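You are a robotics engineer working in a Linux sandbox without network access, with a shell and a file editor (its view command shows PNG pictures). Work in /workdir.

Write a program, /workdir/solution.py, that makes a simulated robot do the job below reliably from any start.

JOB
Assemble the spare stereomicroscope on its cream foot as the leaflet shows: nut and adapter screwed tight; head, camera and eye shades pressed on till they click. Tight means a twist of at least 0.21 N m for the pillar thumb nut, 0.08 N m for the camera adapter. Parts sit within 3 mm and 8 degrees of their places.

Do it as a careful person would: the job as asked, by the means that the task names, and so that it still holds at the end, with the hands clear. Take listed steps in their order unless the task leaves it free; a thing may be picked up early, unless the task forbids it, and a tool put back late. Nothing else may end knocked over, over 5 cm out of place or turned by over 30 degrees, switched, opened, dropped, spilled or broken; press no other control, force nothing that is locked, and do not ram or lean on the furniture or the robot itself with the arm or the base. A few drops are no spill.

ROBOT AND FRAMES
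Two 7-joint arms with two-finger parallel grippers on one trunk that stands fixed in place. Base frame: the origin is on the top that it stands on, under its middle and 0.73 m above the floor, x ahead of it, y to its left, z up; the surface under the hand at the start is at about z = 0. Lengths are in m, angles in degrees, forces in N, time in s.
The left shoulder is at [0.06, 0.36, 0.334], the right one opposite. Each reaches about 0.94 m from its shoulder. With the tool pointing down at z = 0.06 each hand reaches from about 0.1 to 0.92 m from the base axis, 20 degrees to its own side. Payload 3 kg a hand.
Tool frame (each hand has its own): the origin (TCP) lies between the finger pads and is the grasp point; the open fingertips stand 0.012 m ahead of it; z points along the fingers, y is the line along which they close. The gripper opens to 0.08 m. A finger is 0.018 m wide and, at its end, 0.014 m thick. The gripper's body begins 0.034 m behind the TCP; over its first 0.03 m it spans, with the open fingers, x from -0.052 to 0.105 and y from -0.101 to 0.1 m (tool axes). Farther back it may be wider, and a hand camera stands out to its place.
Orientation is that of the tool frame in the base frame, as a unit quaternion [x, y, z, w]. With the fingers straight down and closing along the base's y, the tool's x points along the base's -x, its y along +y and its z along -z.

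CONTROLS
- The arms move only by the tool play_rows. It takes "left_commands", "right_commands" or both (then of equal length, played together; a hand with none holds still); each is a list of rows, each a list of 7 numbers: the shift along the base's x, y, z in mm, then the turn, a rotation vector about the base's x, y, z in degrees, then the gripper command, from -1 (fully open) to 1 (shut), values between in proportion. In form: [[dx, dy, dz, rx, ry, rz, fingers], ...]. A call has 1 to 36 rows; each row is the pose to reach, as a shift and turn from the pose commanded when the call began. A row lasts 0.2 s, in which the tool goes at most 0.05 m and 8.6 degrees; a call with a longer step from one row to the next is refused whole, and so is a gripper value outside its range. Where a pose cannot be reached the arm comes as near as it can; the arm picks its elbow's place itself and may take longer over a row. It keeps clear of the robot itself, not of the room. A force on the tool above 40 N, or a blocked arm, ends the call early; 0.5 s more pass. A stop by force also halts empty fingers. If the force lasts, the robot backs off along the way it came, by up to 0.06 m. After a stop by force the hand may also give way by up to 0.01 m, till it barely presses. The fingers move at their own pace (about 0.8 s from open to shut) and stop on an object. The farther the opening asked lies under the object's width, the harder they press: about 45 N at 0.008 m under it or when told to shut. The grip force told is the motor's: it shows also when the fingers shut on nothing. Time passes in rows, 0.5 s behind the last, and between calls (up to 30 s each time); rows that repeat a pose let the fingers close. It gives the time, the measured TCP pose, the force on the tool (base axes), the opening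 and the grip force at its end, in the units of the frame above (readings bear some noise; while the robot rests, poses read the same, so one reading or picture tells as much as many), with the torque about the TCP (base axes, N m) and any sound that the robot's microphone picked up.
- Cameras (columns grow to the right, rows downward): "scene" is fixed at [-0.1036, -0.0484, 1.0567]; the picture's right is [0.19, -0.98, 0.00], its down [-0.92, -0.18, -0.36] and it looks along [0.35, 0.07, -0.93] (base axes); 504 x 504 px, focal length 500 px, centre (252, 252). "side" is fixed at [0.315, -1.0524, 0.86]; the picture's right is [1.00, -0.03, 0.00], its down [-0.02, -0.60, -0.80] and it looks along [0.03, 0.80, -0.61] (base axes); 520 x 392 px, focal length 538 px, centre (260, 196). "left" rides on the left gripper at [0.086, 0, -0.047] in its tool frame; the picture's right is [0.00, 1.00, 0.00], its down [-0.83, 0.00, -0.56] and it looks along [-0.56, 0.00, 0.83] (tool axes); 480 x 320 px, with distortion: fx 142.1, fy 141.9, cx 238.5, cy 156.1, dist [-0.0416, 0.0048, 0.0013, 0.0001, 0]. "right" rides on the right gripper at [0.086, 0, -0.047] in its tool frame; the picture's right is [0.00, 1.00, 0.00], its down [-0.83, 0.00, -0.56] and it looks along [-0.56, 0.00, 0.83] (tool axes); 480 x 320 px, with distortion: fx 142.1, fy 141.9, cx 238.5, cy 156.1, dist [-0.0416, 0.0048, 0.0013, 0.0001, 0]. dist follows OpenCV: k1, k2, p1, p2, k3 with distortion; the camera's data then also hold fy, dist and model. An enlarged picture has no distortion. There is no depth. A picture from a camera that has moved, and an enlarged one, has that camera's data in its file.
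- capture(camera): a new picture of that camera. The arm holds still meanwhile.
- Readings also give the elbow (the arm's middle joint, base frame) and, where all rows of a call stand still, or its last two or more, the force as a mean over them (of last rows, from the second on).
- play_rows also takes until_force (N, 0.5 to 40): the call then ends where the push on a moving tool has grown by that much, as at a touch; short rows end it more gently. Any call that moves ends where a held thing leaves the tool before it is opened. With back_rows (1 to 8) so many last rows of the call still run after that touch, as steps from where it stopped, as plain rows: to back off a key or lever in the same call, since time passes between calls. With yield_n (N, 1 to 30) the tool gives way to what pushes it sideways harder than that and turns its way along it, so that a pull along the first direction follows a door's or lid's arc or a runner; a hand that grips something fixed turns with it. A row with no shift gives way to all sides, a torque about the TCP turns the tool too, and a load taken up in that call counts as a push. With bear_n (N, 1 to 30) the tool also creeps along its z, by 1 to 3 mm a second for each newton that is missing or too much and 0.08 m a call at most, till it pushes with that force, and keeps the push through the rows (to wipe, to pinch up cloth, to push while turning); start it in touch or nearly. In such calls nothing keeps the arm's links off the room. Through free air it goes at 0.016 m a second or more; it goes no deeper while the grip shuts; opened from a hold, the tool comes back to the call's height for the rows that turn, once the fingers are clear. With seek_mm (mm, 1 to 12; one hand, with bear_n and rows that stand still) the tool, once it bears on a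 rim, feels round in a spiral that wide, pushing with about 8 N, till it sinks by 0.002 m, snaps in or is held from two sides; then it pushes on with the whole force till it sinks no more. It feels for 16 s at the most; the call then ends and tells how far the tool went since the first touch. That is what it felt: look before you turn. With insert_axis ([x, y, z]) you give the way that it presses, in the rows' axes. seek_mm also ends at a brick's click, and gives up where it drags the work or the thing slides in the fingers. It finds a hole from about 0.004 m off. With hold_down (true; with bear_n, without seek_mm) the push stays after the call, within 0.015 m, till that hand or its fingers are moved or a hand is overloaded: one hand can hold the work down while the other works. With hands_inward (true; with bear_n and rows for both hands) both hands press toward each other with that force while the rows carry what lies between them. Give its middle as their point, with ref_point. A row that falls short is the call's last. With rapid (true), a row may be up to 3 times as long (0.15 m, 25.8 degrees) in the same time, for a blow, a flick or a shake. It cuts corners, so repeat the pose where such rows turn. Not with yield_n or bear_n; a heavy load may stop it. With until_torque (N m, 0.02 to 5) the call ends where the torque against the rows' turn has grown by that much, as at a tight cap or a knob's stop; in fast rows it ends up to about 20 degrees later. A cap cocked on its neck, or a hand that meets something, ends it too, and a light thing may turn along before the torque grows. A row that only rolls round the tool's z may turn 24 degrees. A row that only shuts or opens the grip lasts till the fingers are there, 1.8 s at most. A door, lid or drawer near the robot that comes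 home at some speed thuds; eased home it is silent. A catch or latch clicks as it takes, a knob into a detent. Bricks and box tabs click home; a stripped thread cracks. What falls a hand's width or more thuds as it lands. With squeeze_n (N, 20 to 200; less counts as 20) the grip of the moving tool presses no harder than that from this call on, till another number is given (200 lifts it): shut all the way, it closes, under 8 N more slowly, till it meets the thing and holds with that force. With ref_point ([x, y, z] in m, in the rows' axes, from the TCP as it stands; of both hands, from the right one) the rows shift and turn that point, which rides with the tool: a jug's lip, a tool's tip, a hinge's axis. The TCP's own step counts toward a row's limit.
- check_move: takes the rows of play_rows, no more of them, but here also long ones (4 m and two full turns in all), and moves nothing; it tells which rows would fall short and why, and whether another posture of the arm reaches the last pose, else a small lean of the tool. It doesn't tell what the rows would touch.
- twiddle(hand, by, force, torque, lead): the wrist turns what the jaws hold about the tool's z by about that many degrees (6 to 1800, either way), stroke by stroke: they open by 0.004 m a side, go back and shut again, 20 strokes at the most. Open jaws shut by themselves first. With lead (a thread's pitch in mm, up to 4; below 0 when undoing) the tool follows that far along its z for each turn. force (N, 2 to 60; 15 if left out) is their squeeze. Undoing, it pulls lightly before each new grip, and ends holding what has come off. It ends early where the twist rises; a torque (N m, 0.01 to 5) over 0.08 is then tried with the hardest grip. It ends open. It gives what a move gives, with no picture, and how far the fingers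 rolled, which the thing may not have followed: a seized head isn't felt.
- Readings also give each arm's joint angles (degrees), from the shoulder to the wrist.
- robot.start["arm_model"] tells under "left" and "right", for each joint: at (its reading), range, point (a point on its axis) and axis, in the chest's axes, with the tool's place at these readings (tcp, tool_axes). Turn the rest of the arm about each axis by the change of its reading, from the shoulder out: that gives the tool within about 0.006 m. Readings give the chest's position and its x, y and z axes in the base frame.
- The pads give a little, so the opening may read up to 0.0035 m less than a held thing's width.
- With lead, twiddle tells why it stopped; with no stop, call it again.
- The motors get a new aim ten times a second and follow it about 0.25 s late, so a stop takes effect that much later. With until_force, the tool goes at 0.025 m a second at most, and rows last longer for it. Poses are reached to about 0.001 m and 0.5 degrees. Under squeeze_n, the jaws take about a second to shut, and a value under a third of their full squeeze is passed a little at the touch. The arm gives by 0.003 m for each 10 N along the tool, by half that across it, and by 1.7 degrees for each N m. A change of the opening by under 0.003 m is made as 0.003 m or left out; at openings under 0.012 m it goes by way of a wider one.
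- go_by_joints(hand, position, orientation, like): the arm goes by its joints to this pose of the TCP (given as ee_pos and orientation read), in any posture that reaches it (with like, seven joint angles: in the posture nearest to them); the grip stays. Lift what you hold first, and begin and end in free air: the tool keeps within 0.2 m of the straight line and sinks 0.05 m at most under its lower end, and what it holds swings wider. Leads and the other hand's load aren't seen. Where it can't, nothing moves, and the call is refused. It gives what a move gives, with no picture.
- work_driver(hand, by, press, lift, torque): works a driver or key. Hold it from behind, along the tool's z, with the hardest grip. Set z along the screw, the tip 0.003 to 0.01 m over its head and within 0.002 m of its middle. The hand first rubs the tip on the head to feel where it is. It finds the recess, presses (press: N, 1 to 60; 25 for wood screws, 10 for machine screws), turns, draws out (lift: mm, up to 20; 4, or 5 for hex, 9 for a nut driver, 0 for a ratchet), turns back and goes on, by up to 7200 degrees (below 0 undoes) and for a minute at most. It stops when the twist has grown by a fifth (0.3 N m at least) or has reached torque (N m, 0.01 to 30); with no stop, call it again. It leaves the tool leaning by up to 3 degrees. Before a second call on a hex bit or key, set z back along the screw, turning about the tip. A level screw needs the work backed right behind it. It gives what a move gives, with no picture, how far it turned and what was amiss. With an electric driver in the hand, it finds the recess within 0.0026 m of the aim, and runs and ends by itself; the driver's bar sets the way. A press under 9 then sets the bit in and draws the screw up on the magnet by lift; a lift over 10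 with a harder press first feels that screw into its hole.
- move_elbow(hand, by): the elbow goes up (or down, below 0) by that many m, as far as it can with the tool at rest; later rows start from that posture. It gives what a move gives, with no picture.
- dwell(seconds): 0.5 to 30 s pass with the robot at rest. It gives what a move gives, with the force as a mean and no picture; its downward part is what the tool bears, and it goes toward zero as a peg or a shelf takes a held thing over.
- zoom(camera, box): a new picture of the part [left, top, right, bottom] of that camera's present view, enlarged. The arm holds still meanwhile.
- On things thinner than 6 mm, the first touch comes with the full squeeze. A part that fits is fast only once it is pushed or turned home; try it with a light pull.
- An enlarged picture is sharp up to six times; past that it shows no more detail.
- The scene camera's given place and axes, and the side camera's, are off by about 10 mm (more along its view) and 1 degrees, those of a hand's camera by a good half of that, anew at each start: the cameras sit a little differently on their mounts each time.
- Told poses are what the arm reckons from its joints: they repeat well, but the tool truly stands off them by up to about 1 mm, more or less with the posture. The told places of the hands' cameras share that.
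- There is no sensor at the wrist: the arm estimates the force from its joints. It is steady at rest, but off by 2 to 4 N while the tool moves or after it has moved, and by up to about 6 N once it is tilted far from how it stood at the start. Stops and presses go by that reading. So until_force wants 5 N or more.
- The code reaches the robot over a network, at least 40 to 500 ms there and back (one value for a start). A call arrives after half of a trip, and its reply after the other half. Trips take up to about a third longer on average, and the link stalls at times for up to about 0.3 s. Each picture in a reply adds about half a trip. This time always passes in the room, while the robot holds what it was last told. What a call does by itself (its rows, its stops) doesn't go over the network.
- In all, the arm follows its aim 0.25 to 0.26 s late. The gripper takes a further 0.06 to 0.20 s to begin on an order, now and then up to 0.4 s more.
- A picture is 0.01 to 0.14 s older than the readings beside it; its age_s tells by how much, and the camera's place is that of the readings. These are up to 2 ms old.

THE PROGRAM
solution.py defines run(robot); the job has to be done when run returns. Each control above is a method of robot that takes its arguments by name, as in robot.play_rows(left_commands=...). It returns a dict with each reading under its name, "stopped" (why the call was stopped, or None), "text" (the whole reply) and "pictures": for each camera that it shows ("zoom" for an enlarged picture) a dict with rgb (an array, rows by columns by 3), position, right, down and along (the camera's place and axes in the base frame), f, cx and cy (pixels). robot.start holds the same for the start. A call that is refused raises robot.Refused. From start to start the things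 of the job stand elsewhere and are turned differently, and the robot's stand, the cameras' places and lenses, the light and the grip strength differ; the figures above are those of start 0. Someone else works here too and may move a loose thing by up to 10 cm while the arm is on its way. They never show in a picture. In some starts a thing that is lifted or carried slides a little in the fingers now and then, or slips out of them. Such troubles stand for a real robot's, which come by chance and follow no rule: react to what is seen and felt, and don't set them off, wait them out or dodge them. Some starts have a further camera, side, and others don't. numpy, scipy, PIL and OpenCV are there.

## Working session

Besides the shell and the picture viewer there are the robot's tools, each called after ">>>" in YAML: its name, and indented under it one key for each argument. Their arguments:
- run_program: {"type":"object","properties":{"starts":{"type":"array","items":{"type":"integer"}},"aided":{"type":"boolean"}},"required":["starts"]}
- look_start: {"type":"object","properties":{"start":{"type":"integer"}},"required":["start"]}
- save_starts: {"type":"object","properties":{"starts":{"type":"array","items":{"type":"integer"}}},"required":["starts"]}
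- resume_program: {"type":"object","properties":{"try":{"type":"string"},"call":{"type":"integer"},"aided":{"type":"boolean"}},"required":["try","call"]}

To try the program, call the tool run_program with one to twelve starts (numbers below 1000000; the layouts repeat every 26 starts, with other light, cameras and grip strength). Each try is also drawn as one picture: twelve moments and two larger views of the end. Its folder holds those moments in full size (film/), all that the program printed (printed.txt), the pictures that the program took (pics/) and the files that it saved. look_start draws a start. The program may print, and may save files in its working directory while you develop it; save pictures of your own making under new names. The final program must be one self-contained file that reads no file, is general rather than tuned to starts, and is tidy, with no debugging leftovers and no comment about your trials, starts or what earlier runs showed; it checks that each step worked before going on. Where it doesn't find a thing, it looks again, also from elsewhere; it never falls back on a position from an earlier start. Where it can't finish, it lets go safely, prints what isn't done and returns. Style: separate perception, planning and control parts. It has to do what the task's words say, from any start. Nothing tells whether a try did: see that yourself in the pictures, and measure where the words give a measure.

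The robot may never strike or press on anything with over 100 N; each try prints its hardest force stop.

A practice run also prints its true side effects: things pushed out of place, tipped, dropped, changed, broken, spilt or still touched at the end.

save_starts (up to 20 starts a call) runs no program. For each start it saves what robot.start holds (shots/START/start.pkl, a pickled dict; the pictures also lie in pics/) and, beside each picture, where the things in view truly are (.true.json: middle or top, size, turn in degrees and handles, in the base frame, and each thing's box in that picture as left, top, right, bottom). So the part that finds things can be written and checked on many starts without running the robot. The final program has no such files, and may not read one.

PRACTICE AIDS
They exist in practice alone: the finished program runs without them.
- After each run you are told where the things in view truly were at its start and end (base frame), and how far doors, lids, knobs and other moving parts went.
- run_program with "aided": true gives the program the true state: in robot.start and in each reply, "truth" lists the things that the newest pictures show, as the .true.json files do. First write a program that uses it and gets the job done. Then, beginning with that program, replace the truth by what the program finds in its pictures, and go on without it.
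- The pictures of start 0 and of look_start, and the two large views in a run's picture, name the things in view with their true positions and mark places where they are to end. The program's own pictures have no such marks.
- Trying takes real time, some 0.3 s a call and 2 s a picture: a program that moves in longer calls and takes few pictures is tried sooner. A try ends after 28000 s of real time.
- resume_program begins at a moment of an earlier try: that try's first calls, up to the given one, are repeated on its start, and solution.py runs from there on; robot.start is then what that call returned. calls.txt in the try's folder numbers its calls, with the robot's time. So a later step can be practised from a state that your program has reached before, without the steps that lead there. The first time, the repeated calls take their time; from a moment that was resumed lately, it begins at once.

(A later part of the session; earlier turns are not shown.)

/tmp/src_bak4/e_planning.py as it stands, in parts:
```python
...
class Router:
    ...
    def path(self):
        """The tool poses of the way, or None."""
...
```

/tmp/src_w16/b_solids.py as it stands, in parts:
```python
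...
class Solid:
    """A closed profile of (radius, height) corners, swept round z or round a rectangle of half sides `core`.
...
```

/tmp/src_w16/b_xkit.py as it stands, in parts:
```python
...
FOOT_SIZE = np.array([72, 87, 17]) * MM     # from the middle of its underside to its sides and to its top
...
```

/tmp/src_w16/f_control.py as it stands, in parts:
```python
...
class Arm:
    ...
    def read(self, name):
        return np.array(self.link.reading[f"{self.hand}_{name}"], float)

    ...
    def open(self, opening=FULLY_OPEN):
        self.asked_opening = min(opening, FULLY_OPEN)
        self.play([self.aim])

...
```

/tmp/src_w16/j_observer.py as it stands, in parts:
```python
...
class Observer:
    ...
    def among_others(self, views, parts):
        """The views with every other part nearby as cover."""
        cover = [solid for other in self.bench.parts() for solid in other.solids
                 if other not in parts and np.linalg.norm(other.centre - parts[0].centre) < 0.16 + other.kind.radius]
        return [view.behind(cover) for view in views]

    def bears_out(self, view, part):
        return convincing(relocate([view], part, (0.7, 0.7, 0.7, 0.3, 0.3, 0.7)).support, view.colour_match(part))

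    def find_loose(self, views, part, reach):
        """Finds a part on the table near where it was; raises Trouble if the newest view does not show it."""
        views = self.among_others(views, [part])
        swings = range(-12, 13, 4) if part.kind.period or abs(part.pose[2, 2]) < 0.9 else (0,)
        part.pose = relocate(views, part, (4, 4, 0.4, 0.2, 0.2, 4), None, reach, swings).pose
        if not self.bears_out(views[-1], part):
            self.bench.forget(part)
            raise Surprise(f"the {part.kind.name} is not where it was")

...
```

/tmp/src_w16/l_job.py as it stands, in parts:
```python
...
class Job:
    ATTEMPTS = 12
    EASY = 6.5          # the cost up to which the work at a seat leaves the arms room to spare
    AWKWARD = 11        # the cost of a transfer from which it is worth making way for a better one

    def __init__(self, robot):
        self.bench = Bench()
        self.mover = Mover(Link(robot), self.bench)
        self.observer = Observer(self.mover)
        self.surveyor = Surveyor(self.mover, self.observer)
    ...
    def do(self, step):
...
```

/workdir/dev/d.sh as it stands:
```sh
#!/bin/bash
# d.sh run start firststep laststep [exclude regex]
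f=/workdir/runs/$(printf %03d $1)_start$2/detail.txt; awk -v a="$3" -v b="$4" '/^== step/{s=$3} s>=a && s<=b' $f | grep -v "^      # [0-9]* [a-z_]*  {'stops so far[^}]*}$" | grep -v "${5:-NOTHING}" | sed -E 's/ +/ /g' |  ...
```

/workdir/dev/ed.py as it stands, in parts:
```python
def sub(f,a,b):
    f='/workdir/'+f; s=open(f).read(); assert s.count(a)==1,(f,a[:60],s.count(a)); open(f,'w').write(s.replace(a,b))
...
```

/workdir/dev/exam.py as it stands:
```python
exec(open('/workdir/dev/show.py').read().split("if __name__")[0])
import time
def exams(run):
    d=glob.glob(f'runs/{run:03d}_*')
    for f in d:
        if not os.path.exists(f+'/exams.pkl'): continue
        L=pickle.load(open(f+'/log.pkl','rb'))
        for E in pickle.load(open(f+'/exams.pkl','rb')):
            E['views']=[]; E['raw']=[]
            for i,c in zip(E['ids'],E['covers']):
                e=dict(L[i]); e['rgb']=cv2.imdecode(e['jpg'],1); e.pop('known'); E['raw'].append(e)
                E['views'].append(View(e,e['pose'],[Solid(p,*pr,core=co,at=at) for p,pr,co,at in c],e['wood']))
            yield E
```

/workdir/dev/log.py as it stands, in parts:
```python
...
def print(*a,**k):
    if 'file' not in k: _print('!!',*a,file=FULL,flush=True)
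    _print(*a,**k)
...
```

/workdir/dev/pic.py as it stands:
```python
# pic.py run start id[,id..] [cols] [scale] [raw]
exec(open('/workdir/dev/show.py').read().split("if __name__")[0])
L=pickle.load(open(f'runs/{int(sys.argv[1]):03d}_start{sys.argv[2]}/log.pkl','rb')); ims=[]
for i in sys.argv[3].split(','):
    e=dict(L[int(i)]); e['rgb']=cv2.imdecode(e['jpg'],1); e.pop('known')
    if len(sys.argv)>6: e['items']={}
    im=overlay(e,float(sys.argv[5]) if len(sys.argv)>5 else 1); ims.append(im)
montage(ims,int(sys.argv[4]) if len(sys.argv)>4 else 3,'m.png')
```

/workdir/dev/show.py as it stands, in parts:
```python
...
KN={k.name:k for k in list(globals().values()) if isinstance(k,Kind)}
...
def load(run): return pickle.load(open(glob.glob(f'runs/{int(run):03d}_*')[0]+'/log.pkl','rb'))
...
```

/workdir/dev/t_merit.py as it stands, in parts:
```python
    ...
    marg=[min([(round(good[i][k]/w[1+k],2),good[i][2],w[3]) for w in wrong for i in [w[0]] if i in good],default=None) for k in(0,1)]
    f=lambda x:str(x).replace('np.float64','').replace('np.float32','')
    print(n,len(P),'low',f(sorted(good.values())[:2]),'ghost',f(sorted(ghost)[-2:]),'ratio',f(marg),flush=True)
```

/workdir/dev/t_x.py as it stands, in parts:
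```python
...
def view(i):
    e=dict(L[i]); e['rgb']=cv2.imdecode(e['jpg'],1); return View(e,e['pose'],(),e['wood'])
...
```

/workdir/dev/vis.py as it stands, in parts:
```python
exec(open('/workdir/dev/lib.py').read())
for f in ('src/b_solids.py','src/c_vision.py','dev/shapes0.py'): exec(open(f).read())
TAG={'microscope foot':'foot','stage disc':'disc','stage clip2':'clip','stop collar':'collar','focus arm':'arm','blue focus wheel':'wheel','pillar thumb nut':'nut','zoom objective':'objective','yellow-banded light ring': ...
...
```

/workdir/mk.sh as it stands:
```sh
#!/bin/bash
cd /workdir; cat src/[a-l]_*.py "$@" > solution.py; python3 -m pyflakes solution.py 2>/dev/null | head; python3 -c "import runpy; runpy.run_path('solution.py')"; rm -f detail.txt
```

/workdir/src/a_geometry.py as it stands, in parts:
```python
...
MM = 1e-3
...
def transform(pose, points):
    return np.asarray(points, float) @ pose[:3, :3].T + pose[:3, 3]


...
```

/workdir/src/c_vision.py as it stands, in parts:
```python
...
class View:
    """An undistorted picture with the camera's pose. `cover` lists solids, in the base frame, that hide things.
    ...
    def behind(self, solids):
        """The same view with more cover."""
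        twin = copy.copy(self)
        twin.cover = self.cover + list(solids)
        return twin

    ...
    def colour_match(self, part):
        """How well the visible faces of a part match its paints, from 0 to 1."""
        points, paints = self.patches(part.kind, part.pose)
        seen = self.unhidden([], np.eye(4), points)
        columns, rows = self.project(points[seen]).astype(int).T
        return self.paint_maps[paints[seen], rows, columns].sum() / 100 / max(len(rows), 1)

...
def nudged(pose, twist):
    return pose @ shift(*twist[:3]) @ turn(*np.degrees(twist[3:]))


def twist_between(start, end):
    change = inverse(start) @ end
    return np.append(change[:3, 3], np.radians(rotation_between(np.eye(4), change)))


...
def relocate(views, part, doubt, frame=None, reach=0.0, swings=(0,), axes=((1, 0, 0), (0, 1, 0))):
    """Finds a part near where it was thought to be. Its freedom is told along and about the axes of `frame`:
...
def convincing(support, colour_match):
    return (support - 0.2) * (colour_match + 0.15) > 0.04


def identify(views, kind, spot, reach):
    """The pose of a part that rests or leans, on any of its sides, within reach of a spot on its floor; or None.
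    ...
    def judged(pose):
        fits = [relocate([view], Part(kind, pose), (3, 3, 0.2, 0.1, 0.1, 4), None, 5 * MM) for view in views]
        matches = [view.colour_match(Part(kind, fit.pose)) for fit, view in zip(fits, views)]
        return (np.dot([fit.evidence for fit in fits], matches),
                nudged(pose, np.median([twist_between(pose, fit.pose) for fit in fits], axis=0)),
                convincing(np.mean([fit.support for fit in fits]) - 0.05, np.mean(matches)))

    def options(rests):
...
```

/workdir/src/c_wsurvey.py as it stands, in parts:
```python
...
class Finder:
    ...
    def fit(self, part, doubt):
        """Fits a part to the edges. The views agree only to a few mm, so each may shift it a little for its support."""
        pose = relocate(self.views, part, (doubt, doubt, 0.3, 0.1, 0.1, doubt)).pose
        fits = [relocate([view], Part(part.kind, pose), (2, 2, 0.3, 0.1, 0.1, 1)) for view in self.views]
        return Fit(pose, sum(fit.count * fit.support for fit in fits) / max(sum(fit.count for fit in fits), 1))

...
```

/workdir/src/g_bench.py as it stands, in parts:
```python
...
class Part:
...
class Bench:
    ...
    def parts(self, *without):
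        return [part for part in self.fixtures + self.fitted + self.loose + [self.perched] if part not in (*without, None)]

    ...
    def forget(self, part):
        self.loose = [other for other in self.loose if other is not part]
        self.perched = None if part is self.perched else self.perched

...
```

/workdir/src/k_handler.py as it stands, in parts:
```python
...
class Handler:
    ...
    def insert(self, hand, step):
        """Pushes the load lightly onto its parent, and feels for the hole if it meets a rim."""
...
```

```bash
cd /workdir && W=170 dev/d.sh 80 40 17 17 | grep -av "ROUTE\|^loose\|find_load" | cut -c1-150 | sed -n '9,40p'; python3 dev/pic.py 80 40 210,211,213,214,215,222,223,231 4 .8
```

```text
 # 954 play_rows stopped in row 18 (left hand): the held thing left the tool; the commanded pose is now the measured one {'heard': 'thud'}
!! eye shade: the left arm was held up: stopped in row 18 (left hand): the held thing left the tool; the commanded pose is now the measured one
follow False [315.1 206.9 0. 0. 0. 85.6]
 EXAM eye shade [203, 204] NONE [0.63 0.03 0. ]
 EXAM eye shade [205, 206] NONE [ 0.14 -0.39 0. ]
 EXAM eye shade [207, 208, 209] NONE [ 0.44 -0.02 0. ]
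 EXAM eye shade [210, 211, 212] up [0. 0. 1.] [373. 152. 26.]
 pick right [373. 152. 26.] up 1.00 grip [ 0. 0. 16. 0. -25. 0.] cost 7.8 6.4 0.2 [ 27. 24. 26. 126. 30. 27. -97.] [ 43. 15. 3. 105. 43. 63. -51.]
 v213 find_loose eye shade [-5.6 2.6 0.1 0. 0. -0. ] 0.36 
 v213 bears_out eye shade [ 0. -0.2 0.2 0.1 0.1 -0. ] 0.37 col 0.98
!! eye shade: the right hand has no room for this grip on the eye shade
 pick right [367. 154. 26.] up 1.00 grip [ -7.5 0. 21.6 0. -30. 0. ] cost 9.6 3.7 0.6 [ 7. 28. 43. 128. 25. 24. -97.] [ 67. 6. -8. 147. 35. 50. -149.]
 v214 find_loose eye shade [-0.5 0.6 0.1 0. 0. -0. ] 0.44 
 v214 bears_out eye shade [-0. -0.1 0.3 0.1 0. -0. ] 0.5 col 0.98
 v215 find_loose eye shade [ 0.8 -1. 0.8 0.1 0.1 -0. ] 0.36 
 v215 bears_out eye shade [ 0.2 -0.3 -0. -0. 0. -0. ] 0.13 col 0.96
!! eye shade: the eye shade is not where it was
follow False [315.1 206.9 0. 0. 0. 85.6]
 EXAM eye shade [222] up [-0.94 -0. -0.34] [ 201. -571. 20.]
 pick right [ 201. -571. 20.] up -0.34 grip [ 8.8 0. 16.2 0. 80. 0. ] cost 12.2 3.4 0.8 [ 35. 16. -44. 164. 127. -26. -45.] [ 19. 21. 19. 119. 99. 81.
 v223 find_loose eye shade [-14.2 -14.6 0. -0. -0. 3.9] 0.09 
 v223 bears_out eye shade [-0. 0. 0. -0. -0. -0.] 0.09 col 0.58
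!! eye shade: the eye shade is not where it was
follow False [315.1 206.9 0. 0. 0. 85.6]
 EXAM eye shade [229, 230] NONE [0.65 0.11 0. ]
 EXAM eye shade [231] up [-0.83 0.04 0.55] [ 94. 425. 18.]
!! eye shade: no hand can take the eye shade where it lies
follow False [315.1 206.9 0. 0. 0. 85.6]
 EXAM eye shade [238, 239] NONE [0.65 0.1 0. ]
 EXAM eye shade [240, 241] NONE [0.66 0. 0. ]
 EXAM eye shade [242, 243, 244] NONE [ 0.44 -0.02 0. ]
 EXAM eye shade [245, 246, 247] up [0. 0. 1.] [373. 152. 26.]
```

View /workdir/m.png

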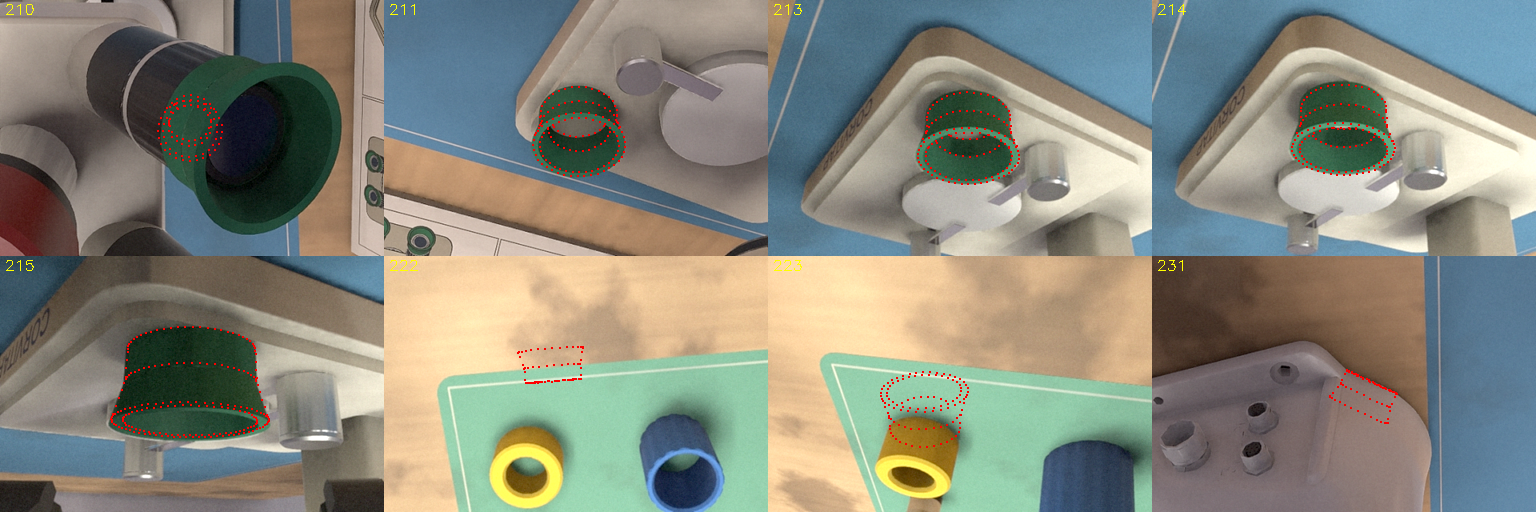

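```bash
cd /workdir && cut -c1-260 dev/t_exam.py; ls runs/*/exams.pkl | wc -l; ls runs/*/exams.pkl | sed 's/runs.//; s/.exams.pkl//' | tr '\n' ' '; grep -n "exams" dev/log.py | cut -c1-330
```

```text
exec(open('/workdir/dev/exam.py').read())
for run in map(int,sys.argv[1:]):
  for E in exams(run):
    k=KN[E['kind']]; t=time.time(); f=identify(E['views'],k,E['spot'],.012)
    print(k.name[:9].ljust(9),E['ids'][0],'was',E['pose'] is not None and E['pose'][2,:3].round(2),'now',None if f is None else (f[2,:3].round(2),(transform(f,k.centre)*1000).round()),'%.0fs'%(time.time()-t),flush=True)
35
040_start4 041_start1 041_start5 042_start7 044_start9 045_start30 047_start29 047_start32 047_start34 048_start29 048_start30 048_start32 051_start27 051_start30 051_start34 056_start14 063_start20 075_start108 075_start114 075_start118 075_start119 075_start124 077_start119 078_start130 078_start131 079_start143 079_start146 079_start147 079_start151 079_start152 080_start37 080_start38 080_start40 080_start41 080_start47 85:    EXAMS.append(dict(kind=kind.name,ids=[v.id for v in views],covers=[[(s.paint,s.profile/MM,s.core/MM,s.at) for s in v.cover] for v in views],spot=spot[:2],pose=p)); pickle.dump(EXAMS,open('exams.pkl','wb'))
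```

```bash
cd /workdir && cut -c1-300 dev/exam.py; cat > dev/t_y.py <<'E'
import sys; A=sys.argv[1:]; sys.argv=sys.argv[:1]
exec(open('/workdir/dev/exam.py').read())
for d in sorted(glob.glob('runs/*/exams.pkl'))[13:]:
    d=os.path.dirname(d); L=pickle.load(open(d+'/log.pkl','rb')); 
    for E in pickle.load(open(d+'/exams.pkl','rb')):
        if E['pose'] is None: continue
        k=KN[E['kind']]; R=[]
        for i,cov in zip(E['ids'],E['covers']):
            e=dict(L[i]); 
            if 'rgb' not in e: e['rgb']=cv2.imdecode(e['jpg'],1)
            v=View(e,e['pose'],[mksolid(c) for c in cov],e['wood'])
            f=relocate([v],Part(k,E['pose']),(3,3,.2,.1,.1,4),None,5*MM); R.append((f.support,v.colour_match(Part(k,f.pose)),f.count))
        R=np.array(R); print(d[5:].replace('_start','/'),k.name[-8:].ljust(8),E['ids'][0],len(R),'s %.2f c %.2f n %d'%(R[:,0].mean(),R[:,1].mean(),R[:,2].sum()),(transform(E['pose'],k.centre)*1000).round())
E
```

```text
exec(open('/workdir/dev/show.py').read().split("if __name__")[0])
import time
def exams(run):
    d=glob.glob(f'runs/{run:03d}_*')
    for f in d:
        if not os.path.exists(f+'/exams.pkl'): continue
        L=pickle.load(open(f+'/log.pkl','rb'))
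        for E in pickle.load(open(f+'/exams.pkl','rb')):
            E['views']=[]; E['raw']=[]
            for i,c in zip(E['ids'],E['covers']):
                e=dict(L[i]); e['rgb']=cv2.imdecode(e['jpg'],1); e.pop('known'); E['raw'].append(e)
                E['views'].append(View(e,e['pose'],[Solid(p,*pr,core=co,at=at) for p,pr,co,at in c],e['wood']))
            yield E
```

```bash
cd /workdir && sed -i "s/\[mksolid(c) for c in cov\]/[Solid(p,*pr,core=co,at=at) for p,pr,co,at in cov]/; s/if 'rgb' not in e: e\['rgb'\]=cv2.imdecode(e\['jpg'\],1)/e['rgb']=cv2.imdecode(e['jpg'],1); e.pop('known',None)/" dev/t_y.py; export OMP_NUM_THREADS=1 OPENBLAS_NUM_THREADS=1; python3 dev/t_y.py > /tmp/ex.txt 2>&1; wc -l /tmp/ex.txt; awk '{for(i=1;i<=NF;i++) if($i=="c") print $(i+1), $0}' /tmp/ex.txt | sort -n | cut -d' ' -f2- | cut -c1-90 | head -24; echo; awk '{for(i=1;i<=NF;i++) if($i=="s") print $(i+1), $0}' /tmp/ex.txt | sort -n | cut -d' ' -f2- | cut -c1-90 | head -14
```

```text
54 /tmp/ex.txt
080/40 ye shade 231 1 s 0.51 c 0.06 n 94 [ 94. 425.  18.]
080/37 us wheel 102 3 s 0.36 c 0.15 n 111 [ 469. -333.   19.]
080/40 ye shade 222 1 s 0.55 c 0.24 n 100 [ 201. -571.   20.]
078/131 age clip 37 3 s 0.40 c 0.44 n 26 [421. 225.  22.]
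079/147 age clip 68 3 s 0.58 c 0.62 n 392 [520. 309.   7.]
079/147 age clip 55 3 s 0.49 c 0.68 n 390 [133.  28.   8.]
056/14 age clip 54 3 s 0.62 c 0.70 n 397 [ 278. -228.    9.]
051/30 ocus arm 54 1 s 0.69 c 0.76 n 342 [ 59. 145.  24.]
079/146 bjective 105 3 s 0.75 c 0.77 n 855 [178.  69.  44.]
079/151 us wheel 105 3 s 0.71 c 0.77 n 482 [319.  52.  10.]
079/152 camera   139 3 s 0.91 c 0.78 n 728 [ 345. -431.   17.]
075/118 camera   140 3 s 0.85 c 0.79 n 712 [ 96. -75.  17.]
079/151 camera   196 3 s 0.87 c 0.79 n 748 [ 414. -431.   17.]
063/20 ocus arm 86 3 s 0.62 c 0.80 n 903 [409. 579.  24.]
075/119 camera   135 3 s 0.85 c 0.80 n 730 [ 387. -139.   17.]
079/151 ght ring 127 3 s 0.55 c 0.80 n 1153 [ 139. -156.   17.]
080/38 eyepiece 191 2 s 0.60 c 0.80 n 500 [636. -55.  14.]
075/124 lar head 38 3 s 0.69 c 0.81 n 915 [378. -25.  35.]
079/143 p collar 59 3 s 0.76 c 0.81 n 517 [ 460. -378.   12.]
080/37 us wheel 117 1 s 0.60 c 0.82 n 131 [ 15. 255.  19.]
080/40 ye shade 245 3 s 0.47 c 0.82 n 310 [373. 152.  26.]
051/34 eyepiece 137 3 s 0.57 c 0.84 n 682 [447. 207.  14.]
075/118 camera   151 2 s 0.49 c 0.84 n 465 [  70. -188.   17.]
080/37 us wheel 173 1 s 0.57 c 0.84 n 135 [ 15. 255.  19.]

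080/37 us wheel 102 3 s 0.36 c 0.15 n 111 [ 469. -333.   19.]
078/131 age clip 37 3 s 0.40 c 0.44 n 26 [421. 225.  22.]
080/40 ye shade 210 3 s 0.46 c 0.87 n 314 [373. 152.  26.]
080/40 ye shade 245 3 s 0.47 c 0.82 n 310 [373. 152.  26.]
079/147 age clip 66 2 s 0.48 c 0.90 n 66 [ 22. -34.   8.]
075/118 camera   151 2 s 0.49 c 0.84 n 465 [  70. -188.   17.]
079/147 age clip 55 3 s 0.49 c 0.68 n 390 [133.  28.   8.]
077/119 ye shade 22 3 s 0.51 c 0.94 n 468 [ 502. -158.    9.]
080/40 ye shade 231 1 s 0.51 c 0.06 n 94 [ 94. 425.  18.]
079/147 ye shade 223 3 s 0.52 c 0.96 n 539 [ 421. -167.    9.]
051/30 bjective 99 1 s 0.55 c 0.85 n 235 [ 189. -217.   26.]
079/151 ght ring 127 3 s 0.55 c 0.80 n 1153 [ 139. -156.   17.]
080/38 bjective 108 3 s 0.55 c 0.86 n 776 [287. -39.  26.]
080/40 ye shade 222 1 s 0.55 c 0.24 n 100 [ 201. -571.   20.]
```

```bash
cd /workdir && python3 - <<'E'
import sys; sys.path.insert(0,'dev')
from ed import sub,between
sub('src/c_vision.py','''        return (np.dot([fit.evidence for fit in fits], matches),
                nudged(pose, np.median([twist_between(pose, fit.pose) for fit in fits], axis=0)),
                convincing(np.mean([fit.support for fit in fits]) - 0.05, np.mean(matches)))
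''','''        score, counts = np.dot([fit.evidence for fit in fits], matches), [fit.count + 1 for fit in fits]
        support, match = np.average([[fit.support for fit in fits], matches], axis=1, weights=counts)
        twists = [twist_between(pose, fit.pose) for fit in fits if fit.count + 1 >= max(counts) / 4]
        return score, nudged(pose, np.median(twists, axis=0)), score > 25 and convincing(support - 0.05, match)
''')
sub('src/j_observer.py','''        """The views with every other part nearby as cover."""
        cover = [solid for other in self.bench.parts() for solid in other.solids
                 if other not in parts and np.linalg.norm(other.centre - parts[0].centre) < 0.16 + other.kind.radius]
        return [view.behind(cover) for view in views]
''','''        """The views with every other part nearby or overhead as cover."""
        def near(other):
            return np.linalg.norm(np.minimum(other.centre - parts[0].centre, (np.inf, np.inf, 0))) < 0.16 + other.kind.radius

        cover = [solid for other in self.bench.parts(*parts) if near(other) for solid in other.solids]
        return [view.behind(cover) for view in views]
'''.replace("            return np.linalg.norm(np.minimum(other.centre - parts[0].centre, (np.inf, np.inf, 0))) < 0.16 + other.kind.radius\n","            x, y, z = other.centre - parts[0].centre\n            return np.linalg.norm((x, y, min(z, 0))) < 0.16 + other.kind.radius\n"))
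sub('src/j_observer.py','''        """Finds a part on the table near where it was; raises Trouble if the newest view does not show it."""''','''        """Finds a part on the table near where it was; raises Trouble if the newest view does not show it. Once an
        earlier view has shown its edges, its colours will do."""''')
sub('src/j_observer.py','''        if not self.bears_out(views[-1], part):
            self.bench.forget(part)''','''        if not (self.bears_out(views[-1], part) or len(views) > 1 and views[-1].colour_match(part) > 0.9):
            self.bench.forget(part)''')
sub('src/l_job.py','ATTEMPTS = 12','ATTEMPTS = 16')
E
cat > dev/t_y.py <<'E'
import sys; A=sys.argv[1:]; sys.argv=sys.argv[:1]
exec(open('/workdir/dev/exam.py').read())
for d in sorted(glob.glob('runs/*/exams.pkl'))[13:][int(A[0])::2]:
    d=os.path.dirname(d); L=pickle.load(open(d+'/log.pkl','rb')); 
    for E in pickle.load(open(d+'/exams.pkl','rb')):
        k=KN[E['kind']]; V=[]
        for i,cov in zip(E['ids'],E['covers']):
            e=dict(L[i]); e['rgb']=cv2.imdecode(e['jpg'],1); e.pop('known',None)
            V.append(View(e,e['pose'],[Solid(p,*pr,core=co,at=at) for p,pr,co,at in cov],e['wood']))
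        old=E['pose']; z=0 if old is None else max(transform(old,k.hull)[:,2].min(),0)
        f=identify(V,k,np.append(E['spot'][:2],FOOT_SIZE[2] if z>.01 else 0),.025)
        c=lambda p:None if p is None else (p[2,2].round(2),(transform(p,k.centre)*1000).round())
        same=(f is None)==(old is None) and (f is None or (np.linalg.norm(transform(f,k.centre)-transform(old,k.centre))<.003 and abs(f[2,2]-old[2,2])<.1))
        print('ok' if same else 'DIFF',d[5:].replace('_start','/'),k.name[-8:],E['ids'][0],*(() if same else (c(old),'->',c(f))),flush=True)
E
export OMP_NUM_THREADS=1 OPENBLAS_NUM_THREADS=1; time (timeout 560 python3 dev/t_y.py 0 > /tmp/y0.txt 2>&1 &  timeout 560 python3 dev/t_y.py 1 > /tmp/y1.txt 2>&1; wait); cat /tmp/y0.txt /tmp/y1.txt | grep -c "^ok"; cat /tmp/y0.txt /tmp/y1.txt | grep -v "^ok" | sed 's/np.float64//g; s/array//g' | cut -c1-140 | head -30
```

```text
60
DIFF 079/147 age clip 66 ((0.0), ([ 22., -34.,   8.])) -> None
DIFF 075/119 ye shade 181 None -> ((-0.68), ([ 509., -178.,   19.]))
DIFF 075/119 ye shade 195 None -> ((-0.67), ([ 509., -178.,   19.]))
DIFF 075/119 ye shade 205 None -> ((-0.67), ([ 509., -178.,   19.]))
DIFF 075/119 ye shade 216 None -> ((-0.68), ([ 509., -178.,   19.]))
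DIFF 075/119 ye shade 226 None -> ((-0.67), ([ 509., -178.,   19.]))
DIFF 075/119 ye shade 241 None -> ((-0.68), ([ 509., -178.,   19.]))
DIFF 075/119 ye shade 251 None -> ((-0.67), ([ 509., -178.,   19.]))
DIFF 075/119 ye shade 273 None -> ((-0.68), ([ 509., -178.,   19.]))
DIFF 075/119 ye shade 282 None -> ((-0.67), ([ 509., -178.,   19.]))
DIFF 075/119 ye shade 303 None -> ((-0.68), ([ 509., -178.,   19.]))
DIFF 075/119 ye shade 312 None -> ((-0.67), ([ 509., -178.,   19.]))
DIFF 075/119 ye shade 328 None -> ((-0.68), ([ 509., -178.,   19.]))
DIFF 078/131 age clip 37 ((-0.0), ([421., 225.,  22.])) -> None
real	9m20.015s
user	16m57.599s
sys	0m1.725s
```

```bash
cd /workdir && ./mk.sh dev/log.py && awk 'length > 124 {print FILENAME": "FNR}' src/*.py; python3 -c "import ast;ast.parse(open('solution.py').read())"; grep -n "among_others\|bears_out" dev/log.py | cut -c1-160
```

```text
24:        say(f'    v{views[-1].id}',who,part.kind.name,tw(inverse(fr)@f.pose@inverse(part.pose)@fr),round(f.support,2),'col %.2f'%views[-1].colour_match(part)
```

>>> run_program:
  starts: [43,44,45,48,49,50,51,52]

```text
start 43: the program ran to its end; ended at 2742 s after 1394 calls; force stops 0; side effects: none; picture: runs/082_start43/film.png
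truly, at the start (base frame, m): microscope foot middle [0.341, -0.05, 0.076], turned -89.0 degrees; stage disc middle [0.192, 0.027, 0.005], turned 95.0 degrees; stage clip middle [0.117, 0.018, 0.009], turned 120.0 degrees; stage clip middle [0.295, 0.184, 0.009], turned -137.0 degrees; stop collar middle [0.347, 0.085, 0.012], turned -147.0 degrees; focus arm middle [0.369, 0.282, 0.024], turned -87.0 degrees; blue focus wheel middle [0.282, 0.116, 0.01], turned 136.0 degrees; blue focus wheel middle [0.082, 0.176, 0.01], turned -162.0 degrees; yellow-banded light ring middle [0.192, -0.118, 0.018], turned -51.0 degrees; zoom objective middle [0.253, -0.472, 0.044], turned -161.0 degrees; ribbed zoom ring middle [0.22, -0.353, 0.01], turned 21.0 degrees; eyepiece middle [0.201, -0.039, 0.025], turned -21.0 degrees; eyepiece middle [0.394, -0.28, 0.025], turned 19.0 degrees; pillar thumb nut middle [0.225, 0.254, 0.01], turned -76.0 degrees; binocular head middle [0.296, -0.246, 0.035], turned -74.0 degrees; camera adapter middle [0.409, -0.169, 0.015], turned 84.0 degrees
truly, at the end (base frame, m): microscope foot middle [0.342, -0.05, 0.076], turned -89.0 degrees; stage disc middle [0.315, -0.051, 0.021], turned 171.0 degrees; stage clip middle [0.323, -0.015, 0.029], turned -88.0 degrees; stage clip middle [0.323, -0.086, 0.029], turned 92.0 degrees; stop collar middle [0.399, -0.049, 0.078], turned 91.0 degrees; focus arm middle [0.351, -0.05, 0.114], turned -89.0 degrees; blue focus wheel middle [0.4, -0.081, 0.116], turned 1.0 degrees; blue focus wheel middle [0.465, -0.059, 0.01], turned 152.0 degrees; yellow-banded light ring middle [0.192, -0.118, 0.018], turned -51.0 degrees; zoom objective middle [0.253, -0.472, 0.044], turned -161.0 degrees; ribbed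 zoom ring middle [0.22, -0.353, 0.01], turned 21.0 degrees; eyepiece middle [0.121, -0.088, 0.025], turned -21.0 degrees; eyepiece middle [0.394, -0.28, 0.025], turned 19.0 degrees; pillar thumb nut middle [0.399, -0.049, 0.147], turned 82.0 degrees; binocular head middle [0.296, -0.246, 0.035], turned -74.0 degrees; camera adapter middle [0.409, -0.169, 0.015], turned 84.0 degrees
stop collar: the stop collar stays 72 mm above its seat
focus wheel: the right arm was held up: stopped in row 26 (right hand): the held thing left the tool; the commanded pose is now the measured one
focus wheel: no hand can take the focus wheel where it lies
focus wheel: no hand can take the focus wheel where it lies
focus wheel: no hand can take the focus wheel where it lies
focus wheel: no hand can take the focus wheel where it lies
focus wheel: no hand can take the focus wheel where it lies
focus wheel: no hand can take the focus wheel where it lies
focus wheel: no hand can take the focus wheel where it lies
focus wheel: no hand can take the focus wheel where it lies
focus wheel: no hand can take the focus wheel where it lies
focus wheel: no hand can take the focus wheel where it lies
focus wheel: no hand can take the focus wheel where it lies
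focus wheel: no hand can take the focus wheel where it lies
focus wheel: no hand can take the focus wheel where it lies
focus wheel: no hand can take the focus wheel where it lies
focus wheel: no hand can take the focus wheel where it lies
Stopped: the focus wheel could not be fitted. Not fitted: focus wheel, light ring, zoom objective, zoom ring, binocular head, camera adapter, camera, eyepiece, eyepiece, eye shade, eye shade.
calls 1394 t 2742.1 cpu 896

start 44: the program ran to its end; ended at 2210 s after 1254 calls; force stops 0; side effects: none; picture: runs/082_start44/film.png
truly, at the start (base frame, m): microscope foot middle [0.33, 0.167, 0.076], turned -86.0 degrees; stage disc middle [0.181, 0.435, 0.005], turned 163.0 degrees; stage clip middle [0.364, 0.537, 0.009], turned -122.0 degrees; stage clip middle [0.199, 0.346, 0.009], turned -153.0 degrees; stop collar middle [0.37, 0.419, 0.012], turned 170.0 degrees; focus arm middle [0.426, 0.658, 0.024], turned -83.0 degrees; blue focus wheel middle [0.44, 0.384, 0.01], turned -70.0 degrees; yellow-banded light ring middle [0.299, 0.338, 0.018], turned 90.0 degrees; zoom objective middle [0.271, -0.101, 0.044], turned 58.0 degrees; ribbed zoom ring middle [0.513, -0.237, 0.01], turned -58.0 degrees; eyepiece middle [0.092, 0.163, 0.025], turned -160.0 degrees; eyepiece middle [0.198, 0.099, 0.025], turned 97.0 degrees; pillar thumb nut middle [0.294, 0.494, 0.01], turned 2.0 degrees; binocular head middle [0.401, -0.001, 0.035], turned -71.0 degrees; camera adapter middle [0.258, -0.016, 0.015], turned 29.0 degrees; red camera module middle [0.177, -0.226, 0.017], turned -27.0 degrees
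truly, at the end (base frame, m): microscope foot middle [0.33, 0.167, 0.076], turned -86.0 degrees; stage disc middle [0.303, 0.166, 0.021], turned 2.0 degrees; stage clip middle [0.309, 0.201, 0.029], turned -86.0 degrees; stage clip middle [0.314, 0.129, 0.029], turned 93.0 degrees; stop collar middle [0.387, 0.171, 0.078], turned 94.0 degrees; focus arm middle [0.339, 0.168, 0.114], turned -86.0 degrees; blue focus wheel middle [0.389, 0.138, 0.116], turned -177.0 degrees; blue focus wheel middle [0.385, 0.203, 0.116], turned -176.0 degrees; yellow-banded light ring middle [0.303, 0.166, 0.12], turned -149.0 degrees; zoom objective middle [0.302, 0.165, 0.138], turned -14.0 degrees; ribbed zoom ring middle [0.302, 0.165, 0.158], turned -130.0 degrees; eyepiece middle [0.267, 0.193, 0.236], turned -106.0 degrees; eyepiece middle [0.271, 0.133, 0.236], turned 141.0 degrees; pillar thumb nut middle [0.387, 0.171, 0.147], turned 27.0 degrees; binocular head middle [0.296, 0.165, 0.203], turned -86.0 degrees; camera adapter middle [0.315, 0.166, 0.229], turned -176.0 degrees
stage clip: the left arm was held up: stopped in row 13 (left hand): the held thing left the tool; the commanded pose is now the measured one
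stage clip: the left arm was held up: stopped in row 4 (left hand): the held thing left the tool; the commanded pose is now the measured one
stop collar: the stop collar sits 6 mm high and 0 degrees off
stop collar: the right arm was held up: stopped in row 8 (right hand): the held thing left the tool; the commanded pose is now the measured one
pillar thumb nut: the left arm was held up: stopped in row 4 (left hand): the held thing left the tool; the commanded pose is now the measured one
The microscope is assembled.
calls 1254 t 2209.9 cpu 359

start 45: the program ran to its end; ended at 1558 s after 792 calls; force stops 0; side effects: none; picture: runs/082_start45/film.png
truly, at the start (base frame, m): microscope foot middle [0.343, -0.046, 0.076], turned -89.0 degrees; stage disc middle [0.179, -0.03, 0.005], turned -53.0 degrees; stage clip middle [0.493, 0.018, 0.009], turned 83.0 degrees; stage clip middle [0.363, 0.143, 0.009], turned 3.0 degrees; stop collar middle [0.442, 0.165, 0.012], turned -44.0 degrees; focus arm middle [0.271, 0.406, 0.024], turned -178.0 degrees; blue focus wheel middle [0.141, 0.069, 0.01], turned 142.0 degrees; blue focus wheel middle [0.326, 0.201, 0.01], turned 128.0 degrees; yellow-banded light ring middle [0.261, 0.11, 0.018], turned 132.0 degrees; zoom objective middle [0.193, -0.163, 0.044], turned -102.0 degrees; ribbed zoom ring middle [0.207, -0.382, 0.01], turned -62.0 degrees; eyepiece middle [0.456, -0.4, 0.025], turned 111.0 degrees; eyepiece middle [0.418, -0.195, 0.025], turned -160.0 degrees; pillar thumb nut middle [0.423, 0.101, 0.01], turned -109.0 degrees; binocular head middle [0.379, -0.308, 0.035], turned 73.0 degrees; camera adapter middle [0.344, -0.186, 0.015], turned 111.0 degrees
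truly, at the end (base frame, m): microscope foot middle [0.343, -0.046, 0.076], turned -89.0 degrees; stage disc middle [0.317, -0.046, 0.021], turned 142.0 degrees; stage clip middle [0.324, -0.01, 0.029], turned -90.0 degrees; stage clip middle [0.324, -0.082, 0.029], turned 91.0 degrees; stop collar middle [0.4, -0.045, 0.078], turned -90.0 degrees; focus arm middle [0.352, -0.045, 0.114], turned -90.0 degrees; blue focus wheel middle [0.4, -0.013, 0.116], turned 0.0 degrees; blue focus wheel middle [0.4, -0.077, 0.116], turned 180.0 degrees; yellow-banded light ring middle [0.316, -0.045, 0.12], turned 89.0 degrees; zoom objective middle [0.315, -0.045, 0.138], turned -26.0 degrees; ribbed zoom ring middle [0.316, -0.045, 0.158], turned 88.0 degrees; eyepiece middle [0.282, -0.076, 0.236], turned -156.0 degrees; eyepiece middle [0.281, -0.016, 0.236], turned -109.0 degrees; pillar thumb nut middle [0.4, -0.045, 0.147], turned 50.0 degrees; binocular head middle [0.309, -0.046, 0.203], turned -89.0 degrees; camera adapter middle [0.328, -0.045, 0.229], turned -149.0 degrees
The microscope is assembled.
calls 792 t 1558.0 cpu 147

start 48: the program ran to its end; ended at 1762 s after 1034 calls; force stops 5, the hardest at 40 N; side effects: none; picture: runs/082_start48/film.png
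truly, at the start (base frame, m): microscope foot middle [0.36, -0.049, 0.076], turned -90.0 degrees; stage disc middle [0.314, 0.099, 0.005], turned 108.0 degrees; stage clip middle [0.19, 0.108, 0.009], turned -55.0 degrees; stage clip middle [0.244, 0.089, 0.009], turned -65.0 degrees; stop collar middle [0.235, 0.224, 0.012], turned -138.0 degrees; focus arm middle [0.463, 0.279, 0.024], turned -146.0 degrees; blue focus wheel middle [0.255, 0.287, 0.01], turned 92.0 degrees; blue focus wheel middle [0.069, 0.151, 0.01], turned -90.0 degrees; yellow-banded light ring middle [0.144, -0.128, 0.018], turned 127.0 degrees; zoom objective middle [0.355, -0.507, 0.044], turned -82.0 degrees; ribbed zoom ring middle [0.246, -0.463, 0.01], turned 143.0 degrees; eyepiece middle [0.4, 0.121, 0.025], turned -118.0 degrees; eyepiece middle [0.393, -0.24, 0.025], turned -32.0 degrees; pillar thumb nut middle [0.335, 0.23, 0.01], turned 166.0 degrees; binocular head middle [0.284, -0.229, 0.035], turned -58.0 degrees; camera adapter middle [0.563, -0.454, 0.015], turned 7.0 degrees
truly, at the end (base frame, m): microscope foot middle [0.324, -0.06, 0.076], turned -87.0 degrees; stage disc middle [0.297, -0.061, 0.021], turned 126.0 degrees; stage clip middle [0.303, -0.025, 0.029], turned -86.0 degrees; stage clip middle [0.307, -0.097, 0.029], turned 93.0 degrees; stop collar middle [0.381, -0.057, 0.078], turned -87.0 degrees; focus arm middle [0.333, -0.06, 0.114], turned -87.0 degrees; blue focus wheel middle [0.383, -0.089, 0.116], turned -177.0 degrees; blue focus wheel middle [0.379, -0.025, 0.116], turned -177.0 degrees; yellow-banded light ring middle [0.297, -0.062, 0.12], turned -171.0 degrees; zoom objective middle [0.297, -0.061, 0.138], turned 176.0 degrees;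 ribbed zoom ring middle [0.296, -0.061, 0.158], turned -138.0 degrees; eyepiece middle [0.264, -0.092, 0.236], turned 151.0 degrees; eyepiece middle [0.262, -0.033, 0.236], turned 51.0 degrees; pillar thumb nut middle [0.381, -0.057, 0.147], turned 46.0 degrees; binocular head middle [0.29, -0.062, 0.203], turned -88.0 degrees; camera adapter middle [0.309, -0.061, 0.229], turned 168.0 degrees
The microscope is assembled.
calls 1034 t 1761.5 cpu 180

start 49: the program ran to its end; ended at 2036 s after 995 calls; force stops 0; side effects: none; picture: runs/082_start49/film.png
truly, at the start (base frame, m): microscope foot middle [0.327, -0.013, 0.076], turned -88.0 degrees; stage disc middle [0.102, 0.063, 0.005], turned -78.0 degrees; stage clip middle [0.437, 0.196, 0.009], turned 80.0 degrees; stage clip middle [0.251, 0.278, 0.009], turned 67.0 degrees; stop collar middle [0.327, 0.285, 0.012], turned 162.0 degrees; focus arm middle [0.317, 0.167, 0.024], turned -2.0 degrees; blue focus wheel middle [0.187, 0.142, 0.01], turned -33.0 degrees; blue focus wheel middle [0.277, 0.415, 0.01], turned -87.0 degrees; yellow-banded light ring middle [0.138, -0.047, 0.018], turned -103.0 degrees; zoom objective middle [0.33, -0.2, 0.044], turned -145.0 degrees; ribbed zoom ring middle [0.319, -0.338, 0.01], turned -154.0 degrees; eyepiece middle [0.21, -0.352, 0.025], turned 98.0 degrees; eyepiece middle [0.446, -0.095, 0.025], turned -179.0 degrees; pillar thumb nut middle [0.476, 0.397, 0.01], turned 142.0 degrees; binocular head middle [0.448, -0.312, 0.035], turned -66.0 degrees; camera adapter middle [0.419, -0.215, 0.015], turned -89.0 degrees
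truly, at the end (base frame, m): microscope foot middle [0.327, -0.013, 0.076], turned -88.0 degrees; stage disc middle [0.3, -0.013, 0.021], turned 59.0 degrees; stage clip middle [0.31, -0.05, 0.029], turned 90.0 degrees; stage clip middle [0.307, 0.023, 0.029], turned -88.0 degrees; stop collar middle [0.384, -0.011, 0.078], turned 93.0 degrees; focus arm middle [0.336, -0.013, 0.114], turned -87.0 degrees; blue focus wheel middle [0.386, -0.044, 0.116], turned -177.0 degrees; blue focus wheel middle [0.383, 0.021, 0.116], turned -177.0 degrees; yellow-banded light ring middle [0.3, -0.015, 0.12], turned 35.0 degrees; zoom objective middle [0.299, -0.014, 0.138], turned 129.0 degrees; ribbed zoom ring middle [0.3, -0.015, 0.158], turned 150.0 degrees; eyepiece middle [0.265, 0.014, 0.236], turned 157.0 degrees; eyepiece middle [0.267, -0.046, 0.236], turned 90.0 degrees; pillar thumb nut middle [0.384, -0.011, 0.147], turned 169.0 degrees; binocular head middle [0.293, -0.015, 0.203], turned -88.0 degrees; camera adapter middle [0.312, -0.014, 0.229], turned 152.0 degrees
stage clip: the right arm was held up: stopped in row 4 (right hand): the held thing left the tool; the commanded pose is now the measured one
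stage clip: the left arm was held up: stopped in row 5 (left hand): the held thing left the tool; the commanded pose is now the measured one
pillar thumb nut: the pillar thumb nut is not where it was
The microscope is assembled.
calls 995 t 2035.5 cpu 285

start 50: the program ran to its end; ended at 2302 s after 1032 calls; force stops 0; side effects: none; picture: runs/082_start50/film.png
truly, at the start (base frame, m): microscope foot middle [0.337, 0.09, 0.076], turned -93.0 degrees; stage disc middle [0.234, 0.226, 0.005], turned -63.0 degrees; stage clip middle [0.198, 0.363, 0.009], turned 106.0 degrees; stage clip middle [0.517, 0.536, 0.009], turned 134.0 degrees; stop collar middle [0.129, 0.21, 0.012], turned -73.0 degrees; focus arm middle [0.329, 0.334, 0.024], turned -84.0 degrees; blue focus wheel middle [0.457, 0.43, 0.01], turned 86.0 degrees; blue focus wheel middle [0.314, 0.418, 0.01], turned 156.0 degrees; yellow-banded light ring middle [0.144, 0.001, 0.018], turned 40.0 degrees; zoom objective middle [0.308, -0.356, 0.044], turned 145.0 degrees; ribbed zoom ring middle [0.249, -0.106, 0.01], turned 116.0 degrees; eyepiece middle [0.381, -0.239, 0.025], turned 50.0 degrees; eyepiece middle [0.173, 0.116, 0.025], turned -88.0 degrees; pillar thumb nut middle [0.36, 0.233, 0.01], turned -136.0 degrees; binocular head middle [0.363, -0.063, 0.035], turned -157.0 degrees; camera adapter middle [0.156, -0.106, 0.015], turned -161.0 degrees
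truly, at the end (base frame, m): microscope foot middle [0.338, 0.091, 0.076], turned -92.0 degrees; stage disc middle [0.311, 0.092, 0.021], turned -125.0 degrees; stage clip middle [0.321, 0.128, 0.029], turned -91.0 degrees; stage clip middle [0.317, 0.056, 0.029], turned 88.0 degrees; stop collar middle [0.394, 0.088, 0.078], turned -92.0 degrees; focus arm middle [0.347, 0.09, 0.114], turned -91.0 degrees; blue focus wheel middle [0.395, 0.12, 0.116], turned -1.0 degrees; blue focus wheel middle [0.394, 0.056, 0.116], turned -1.0 degrees; yellow-banded light ring middle [0.31, 0.091, 0.12], turned -135.0 degrees; zoom objective middle [0.31, 0.091, 0.138], turned 53.0 degrees; ribbed zoom ring middle [0.31, 0.091, 0.158], turned -2.0 degrees; eyepiece middle [0.278, 0.122, 0.236], turned 122.0 degrees; eyepiece middle [0.275, 0.062, 0.236], turned -89.0 degrees; pillar thumb nut middle [0.395, 0.088, 0.147], turned 69.0 degrees; binocular head middle [0.303, 0.091, 0.203], turned -92.0 degrees; camera adapter middle [0.323, 0.091, 0.229], turned 162.0 degrees
stop collar: the stop collar is not where it was
focus wheel: the left arm was held up: stopped in row 7 (left hand): the held thing left the tool; the commanded pose is now the measured one
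focus wheel: the left arm was held up: stopped in row 7 (left hand): the held thing left the tool; the commanded pose is now the measured one
The microscope is assembled.
calls 1032 t 2302.0 cpu 279

start 51: the program ran to its end; ended at 1712 s after 871 calls; force stops 1, the hardest at 40 N; side effects: none; picture: runs/082_start51/film.png
truly, at the start (base frame, m): microscope foot middle [0.34, 0.14, 0.076], turned -90.0 degrees; stage disc middle [0.155, 0.206, 0.005], turned -82.0 degrees; stage clip middle [0.333, 0.484, 0.009], turned 112.0 degrees; stage clip middle [0.241, 0.26, 0.009], turned -127.0 degrees; stop collar middle [0.315, 0.283, 0.012], turned 96.0 degrees; focus arm middle [0.378, 0.401, 0.024], turned -94.0 degrees; blue focus wheel middle [0.397, 0.273, 0.01], turned 105.0 degrees; blue focus wheel middle [0.184, 0.421, 0.01], turned -121.0 degrees; yellow-banded light ring middle [0.179, -0.094, 0.018], turned 169.0 degrees; zoom objective middle [0.484, -0.297, 0.044], turned 37.0 degrees; ribbed zoom ring middle [0.098, -0.185, 0.01], turned 132.0 degrees; eyepiece middle [0.302, -0.051, 0.025], turned 136.0 degrees; eyepiece middle [0.396, -0.027, 0.025], turned 83.0 degrees; pillar thumb nut middle [0.323, 0.553, 0.01], turned 1.0 degrees; binocular head middle [0.362, -0.142, 0.035], turned 38.0 degrees; camera adapter middle [0.307, 0.02, 0.015], turned -85.0 degrees
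truly, at the end (base frame, m): microscope foot middle [0.34, 0.14, 0.076], turned -90.0 degrees; stage disc middle [0.314, 0.14, 0.021], turned -161.0 degrees; stage clip middle [0.322, 0.176, 0.029], turned -90.0 degrees; stage clip middle [0.321, 0.104, 0.029], turned 90.0 degrees; stop collar middle [0.397, 0.14, 0.078], turned 90.0 degrees; focus arm middle [0.349, 0.14, 0.114], turned -90.0 degrees; blue focus wheel middle [0.397, 0.108, 0.116], turned 180.0 degrees; blue focus wheel middle [0.398, 0.172, 0.116], turned 180.0 degrees; yellow-banded light ring middle [0.313, 0.141, 0.12], turned 121.0 degrees; zoom objective middle [0.313, 0.141, 0.138], turned 6.0 degrees; ribbed zoom ring middle [0.312, 0.141, 0.158], turned 85.0 degrees; eyepiece middle [0.28, 0.171, 0.236], turned 131.0 degrees; eyepiece middle [0.279, 0.111, 0.236], turned 41.0 degrees; pillar thumb nut middle [0.397, 0.14, 0.147], turned -155.0 degrees; binocular head middle [0.306, 0.141, 0.203], turned -91.0 degrees; camera adapter middle [0.325, 0.141, 0.229], turned -140.0 degrees
stage disc: the stage disc is not where it was
The microscope is assembled.
calls 871 t 1712.0 cpu 211

start 52: the program ran to its end; ended at 2109 s after 1102 calls; force stops 0; side effects: none; picture: runs/082_start52/film.png
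truly, at the start (base frame, m): microscope foot middle [0.371, 0.078, 0.076], turned -73.0 degrees; stage disc middle [0.323, 0.276, 0.005], turned 160.0 degrees; stage clip middle [0.454, 0.213, 0.009], turned 159.0 degrees; stage clip middle [0.402, 0.358, 0.009], turned -118.0 degrees; stop collar middle [0.403, 0.269, 0.012], turned -174.0 degrees; focus arm middle [0.448, 0.478, 0.024], turned -96.0 degrees; blue focus wheel middle [0.335, 0.396, 0.01], turned 88.0 degrees; blue focus wheel middle [0.259, 0.377, 0.01], turned 79.0 degrees; yellow-banded light ring middle [0.198, -0.097, 0.018], turned 168.0 degrees; zoom objective middle [0.211, -0.288, 0.044], turned 174.0 degrees; ribbed zoom ring middle [0.323, -0.235, 0.01], turned -22.0 degrees; eyepiece middle [0.196, 0.0, 0.025], turned 167.0 degrees; eyepiece middle [0.431, -0.185, 0.025], turned -43.0 degrees; pillar thumb nut middle [0.228, 0.194, 0.01], turned 163.0 degrees; binocular head middle [0.295, -0.13, 0.035], turned -80.0 degrees; camera adapter middle [0.12, -0.105, 0.015], turned 119.0 degrees
truly, at the end (base frame, m): microscope foot middle [0.367, 0.107, 0.076], turned -88.0 degrees; stage disc middle [0.34, 0.106, 0.021], turned -107.0 degrees; stage clip middle [0.347, 0.142, 0.029], turned -88.0 degrees; stage clip middle [0.35, 0.07, 0.029], turned 93.0 degrees; stop collar middle [0.424, 0.109, 0.078], turned -87.0 degrees; focus arm middle [0.376, 0.107, 0.114], turned -87.0 degrees; blue focus wheel middle [0.426, 0.078, 0.116], turned -177.0 degrees; blue focus wheel middle [0.423, 0.142, 0.116], turned 3.0 degrees; yellow-banded light ring middle [0.34, 0.106, 0.12], turned 169.0 degrees; zoom objective middle [0.34, 0.106, 0.138], turned 57.0 degrees; ribbed zoom ring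 middle [0.34, 0.105, 0.158], turned -4.0 degrees; eyepiece middle [0.308, 0.075, 0.236], turned 121.0 degrees; eyepiece middle [0.305, 0.135, 0.236], turned 107.0 degrees; pillar thumb nut middle [0.424, 0.109, 0.147], turned 41.0 degrees; binocular head middle [0.333, 0.106, 0.203], turned -88.0 degrees; camera adapter middle [0.353, 0.106, 0.229], turned -163.0 degrees
eyepiece: the right arm was held up: stopped in row 14 (right hand): the held thing left the tool; the commanded pose is now the measured one
eyepiece: the left arm was held up: stopped in row 5 (left hand): the held thing left the tool; the commanded pose is now the measured one
eyepiece: the right arm was held up: stopped in row 5 (right hand): the held thing left the tool; the commanded pose is now the measured one
eyepiece: the right arm was held up: right hand out of reach, approached as far as the arm can
The microscope is assembled.
calls 1102 t 2108.6 cpu 295
```

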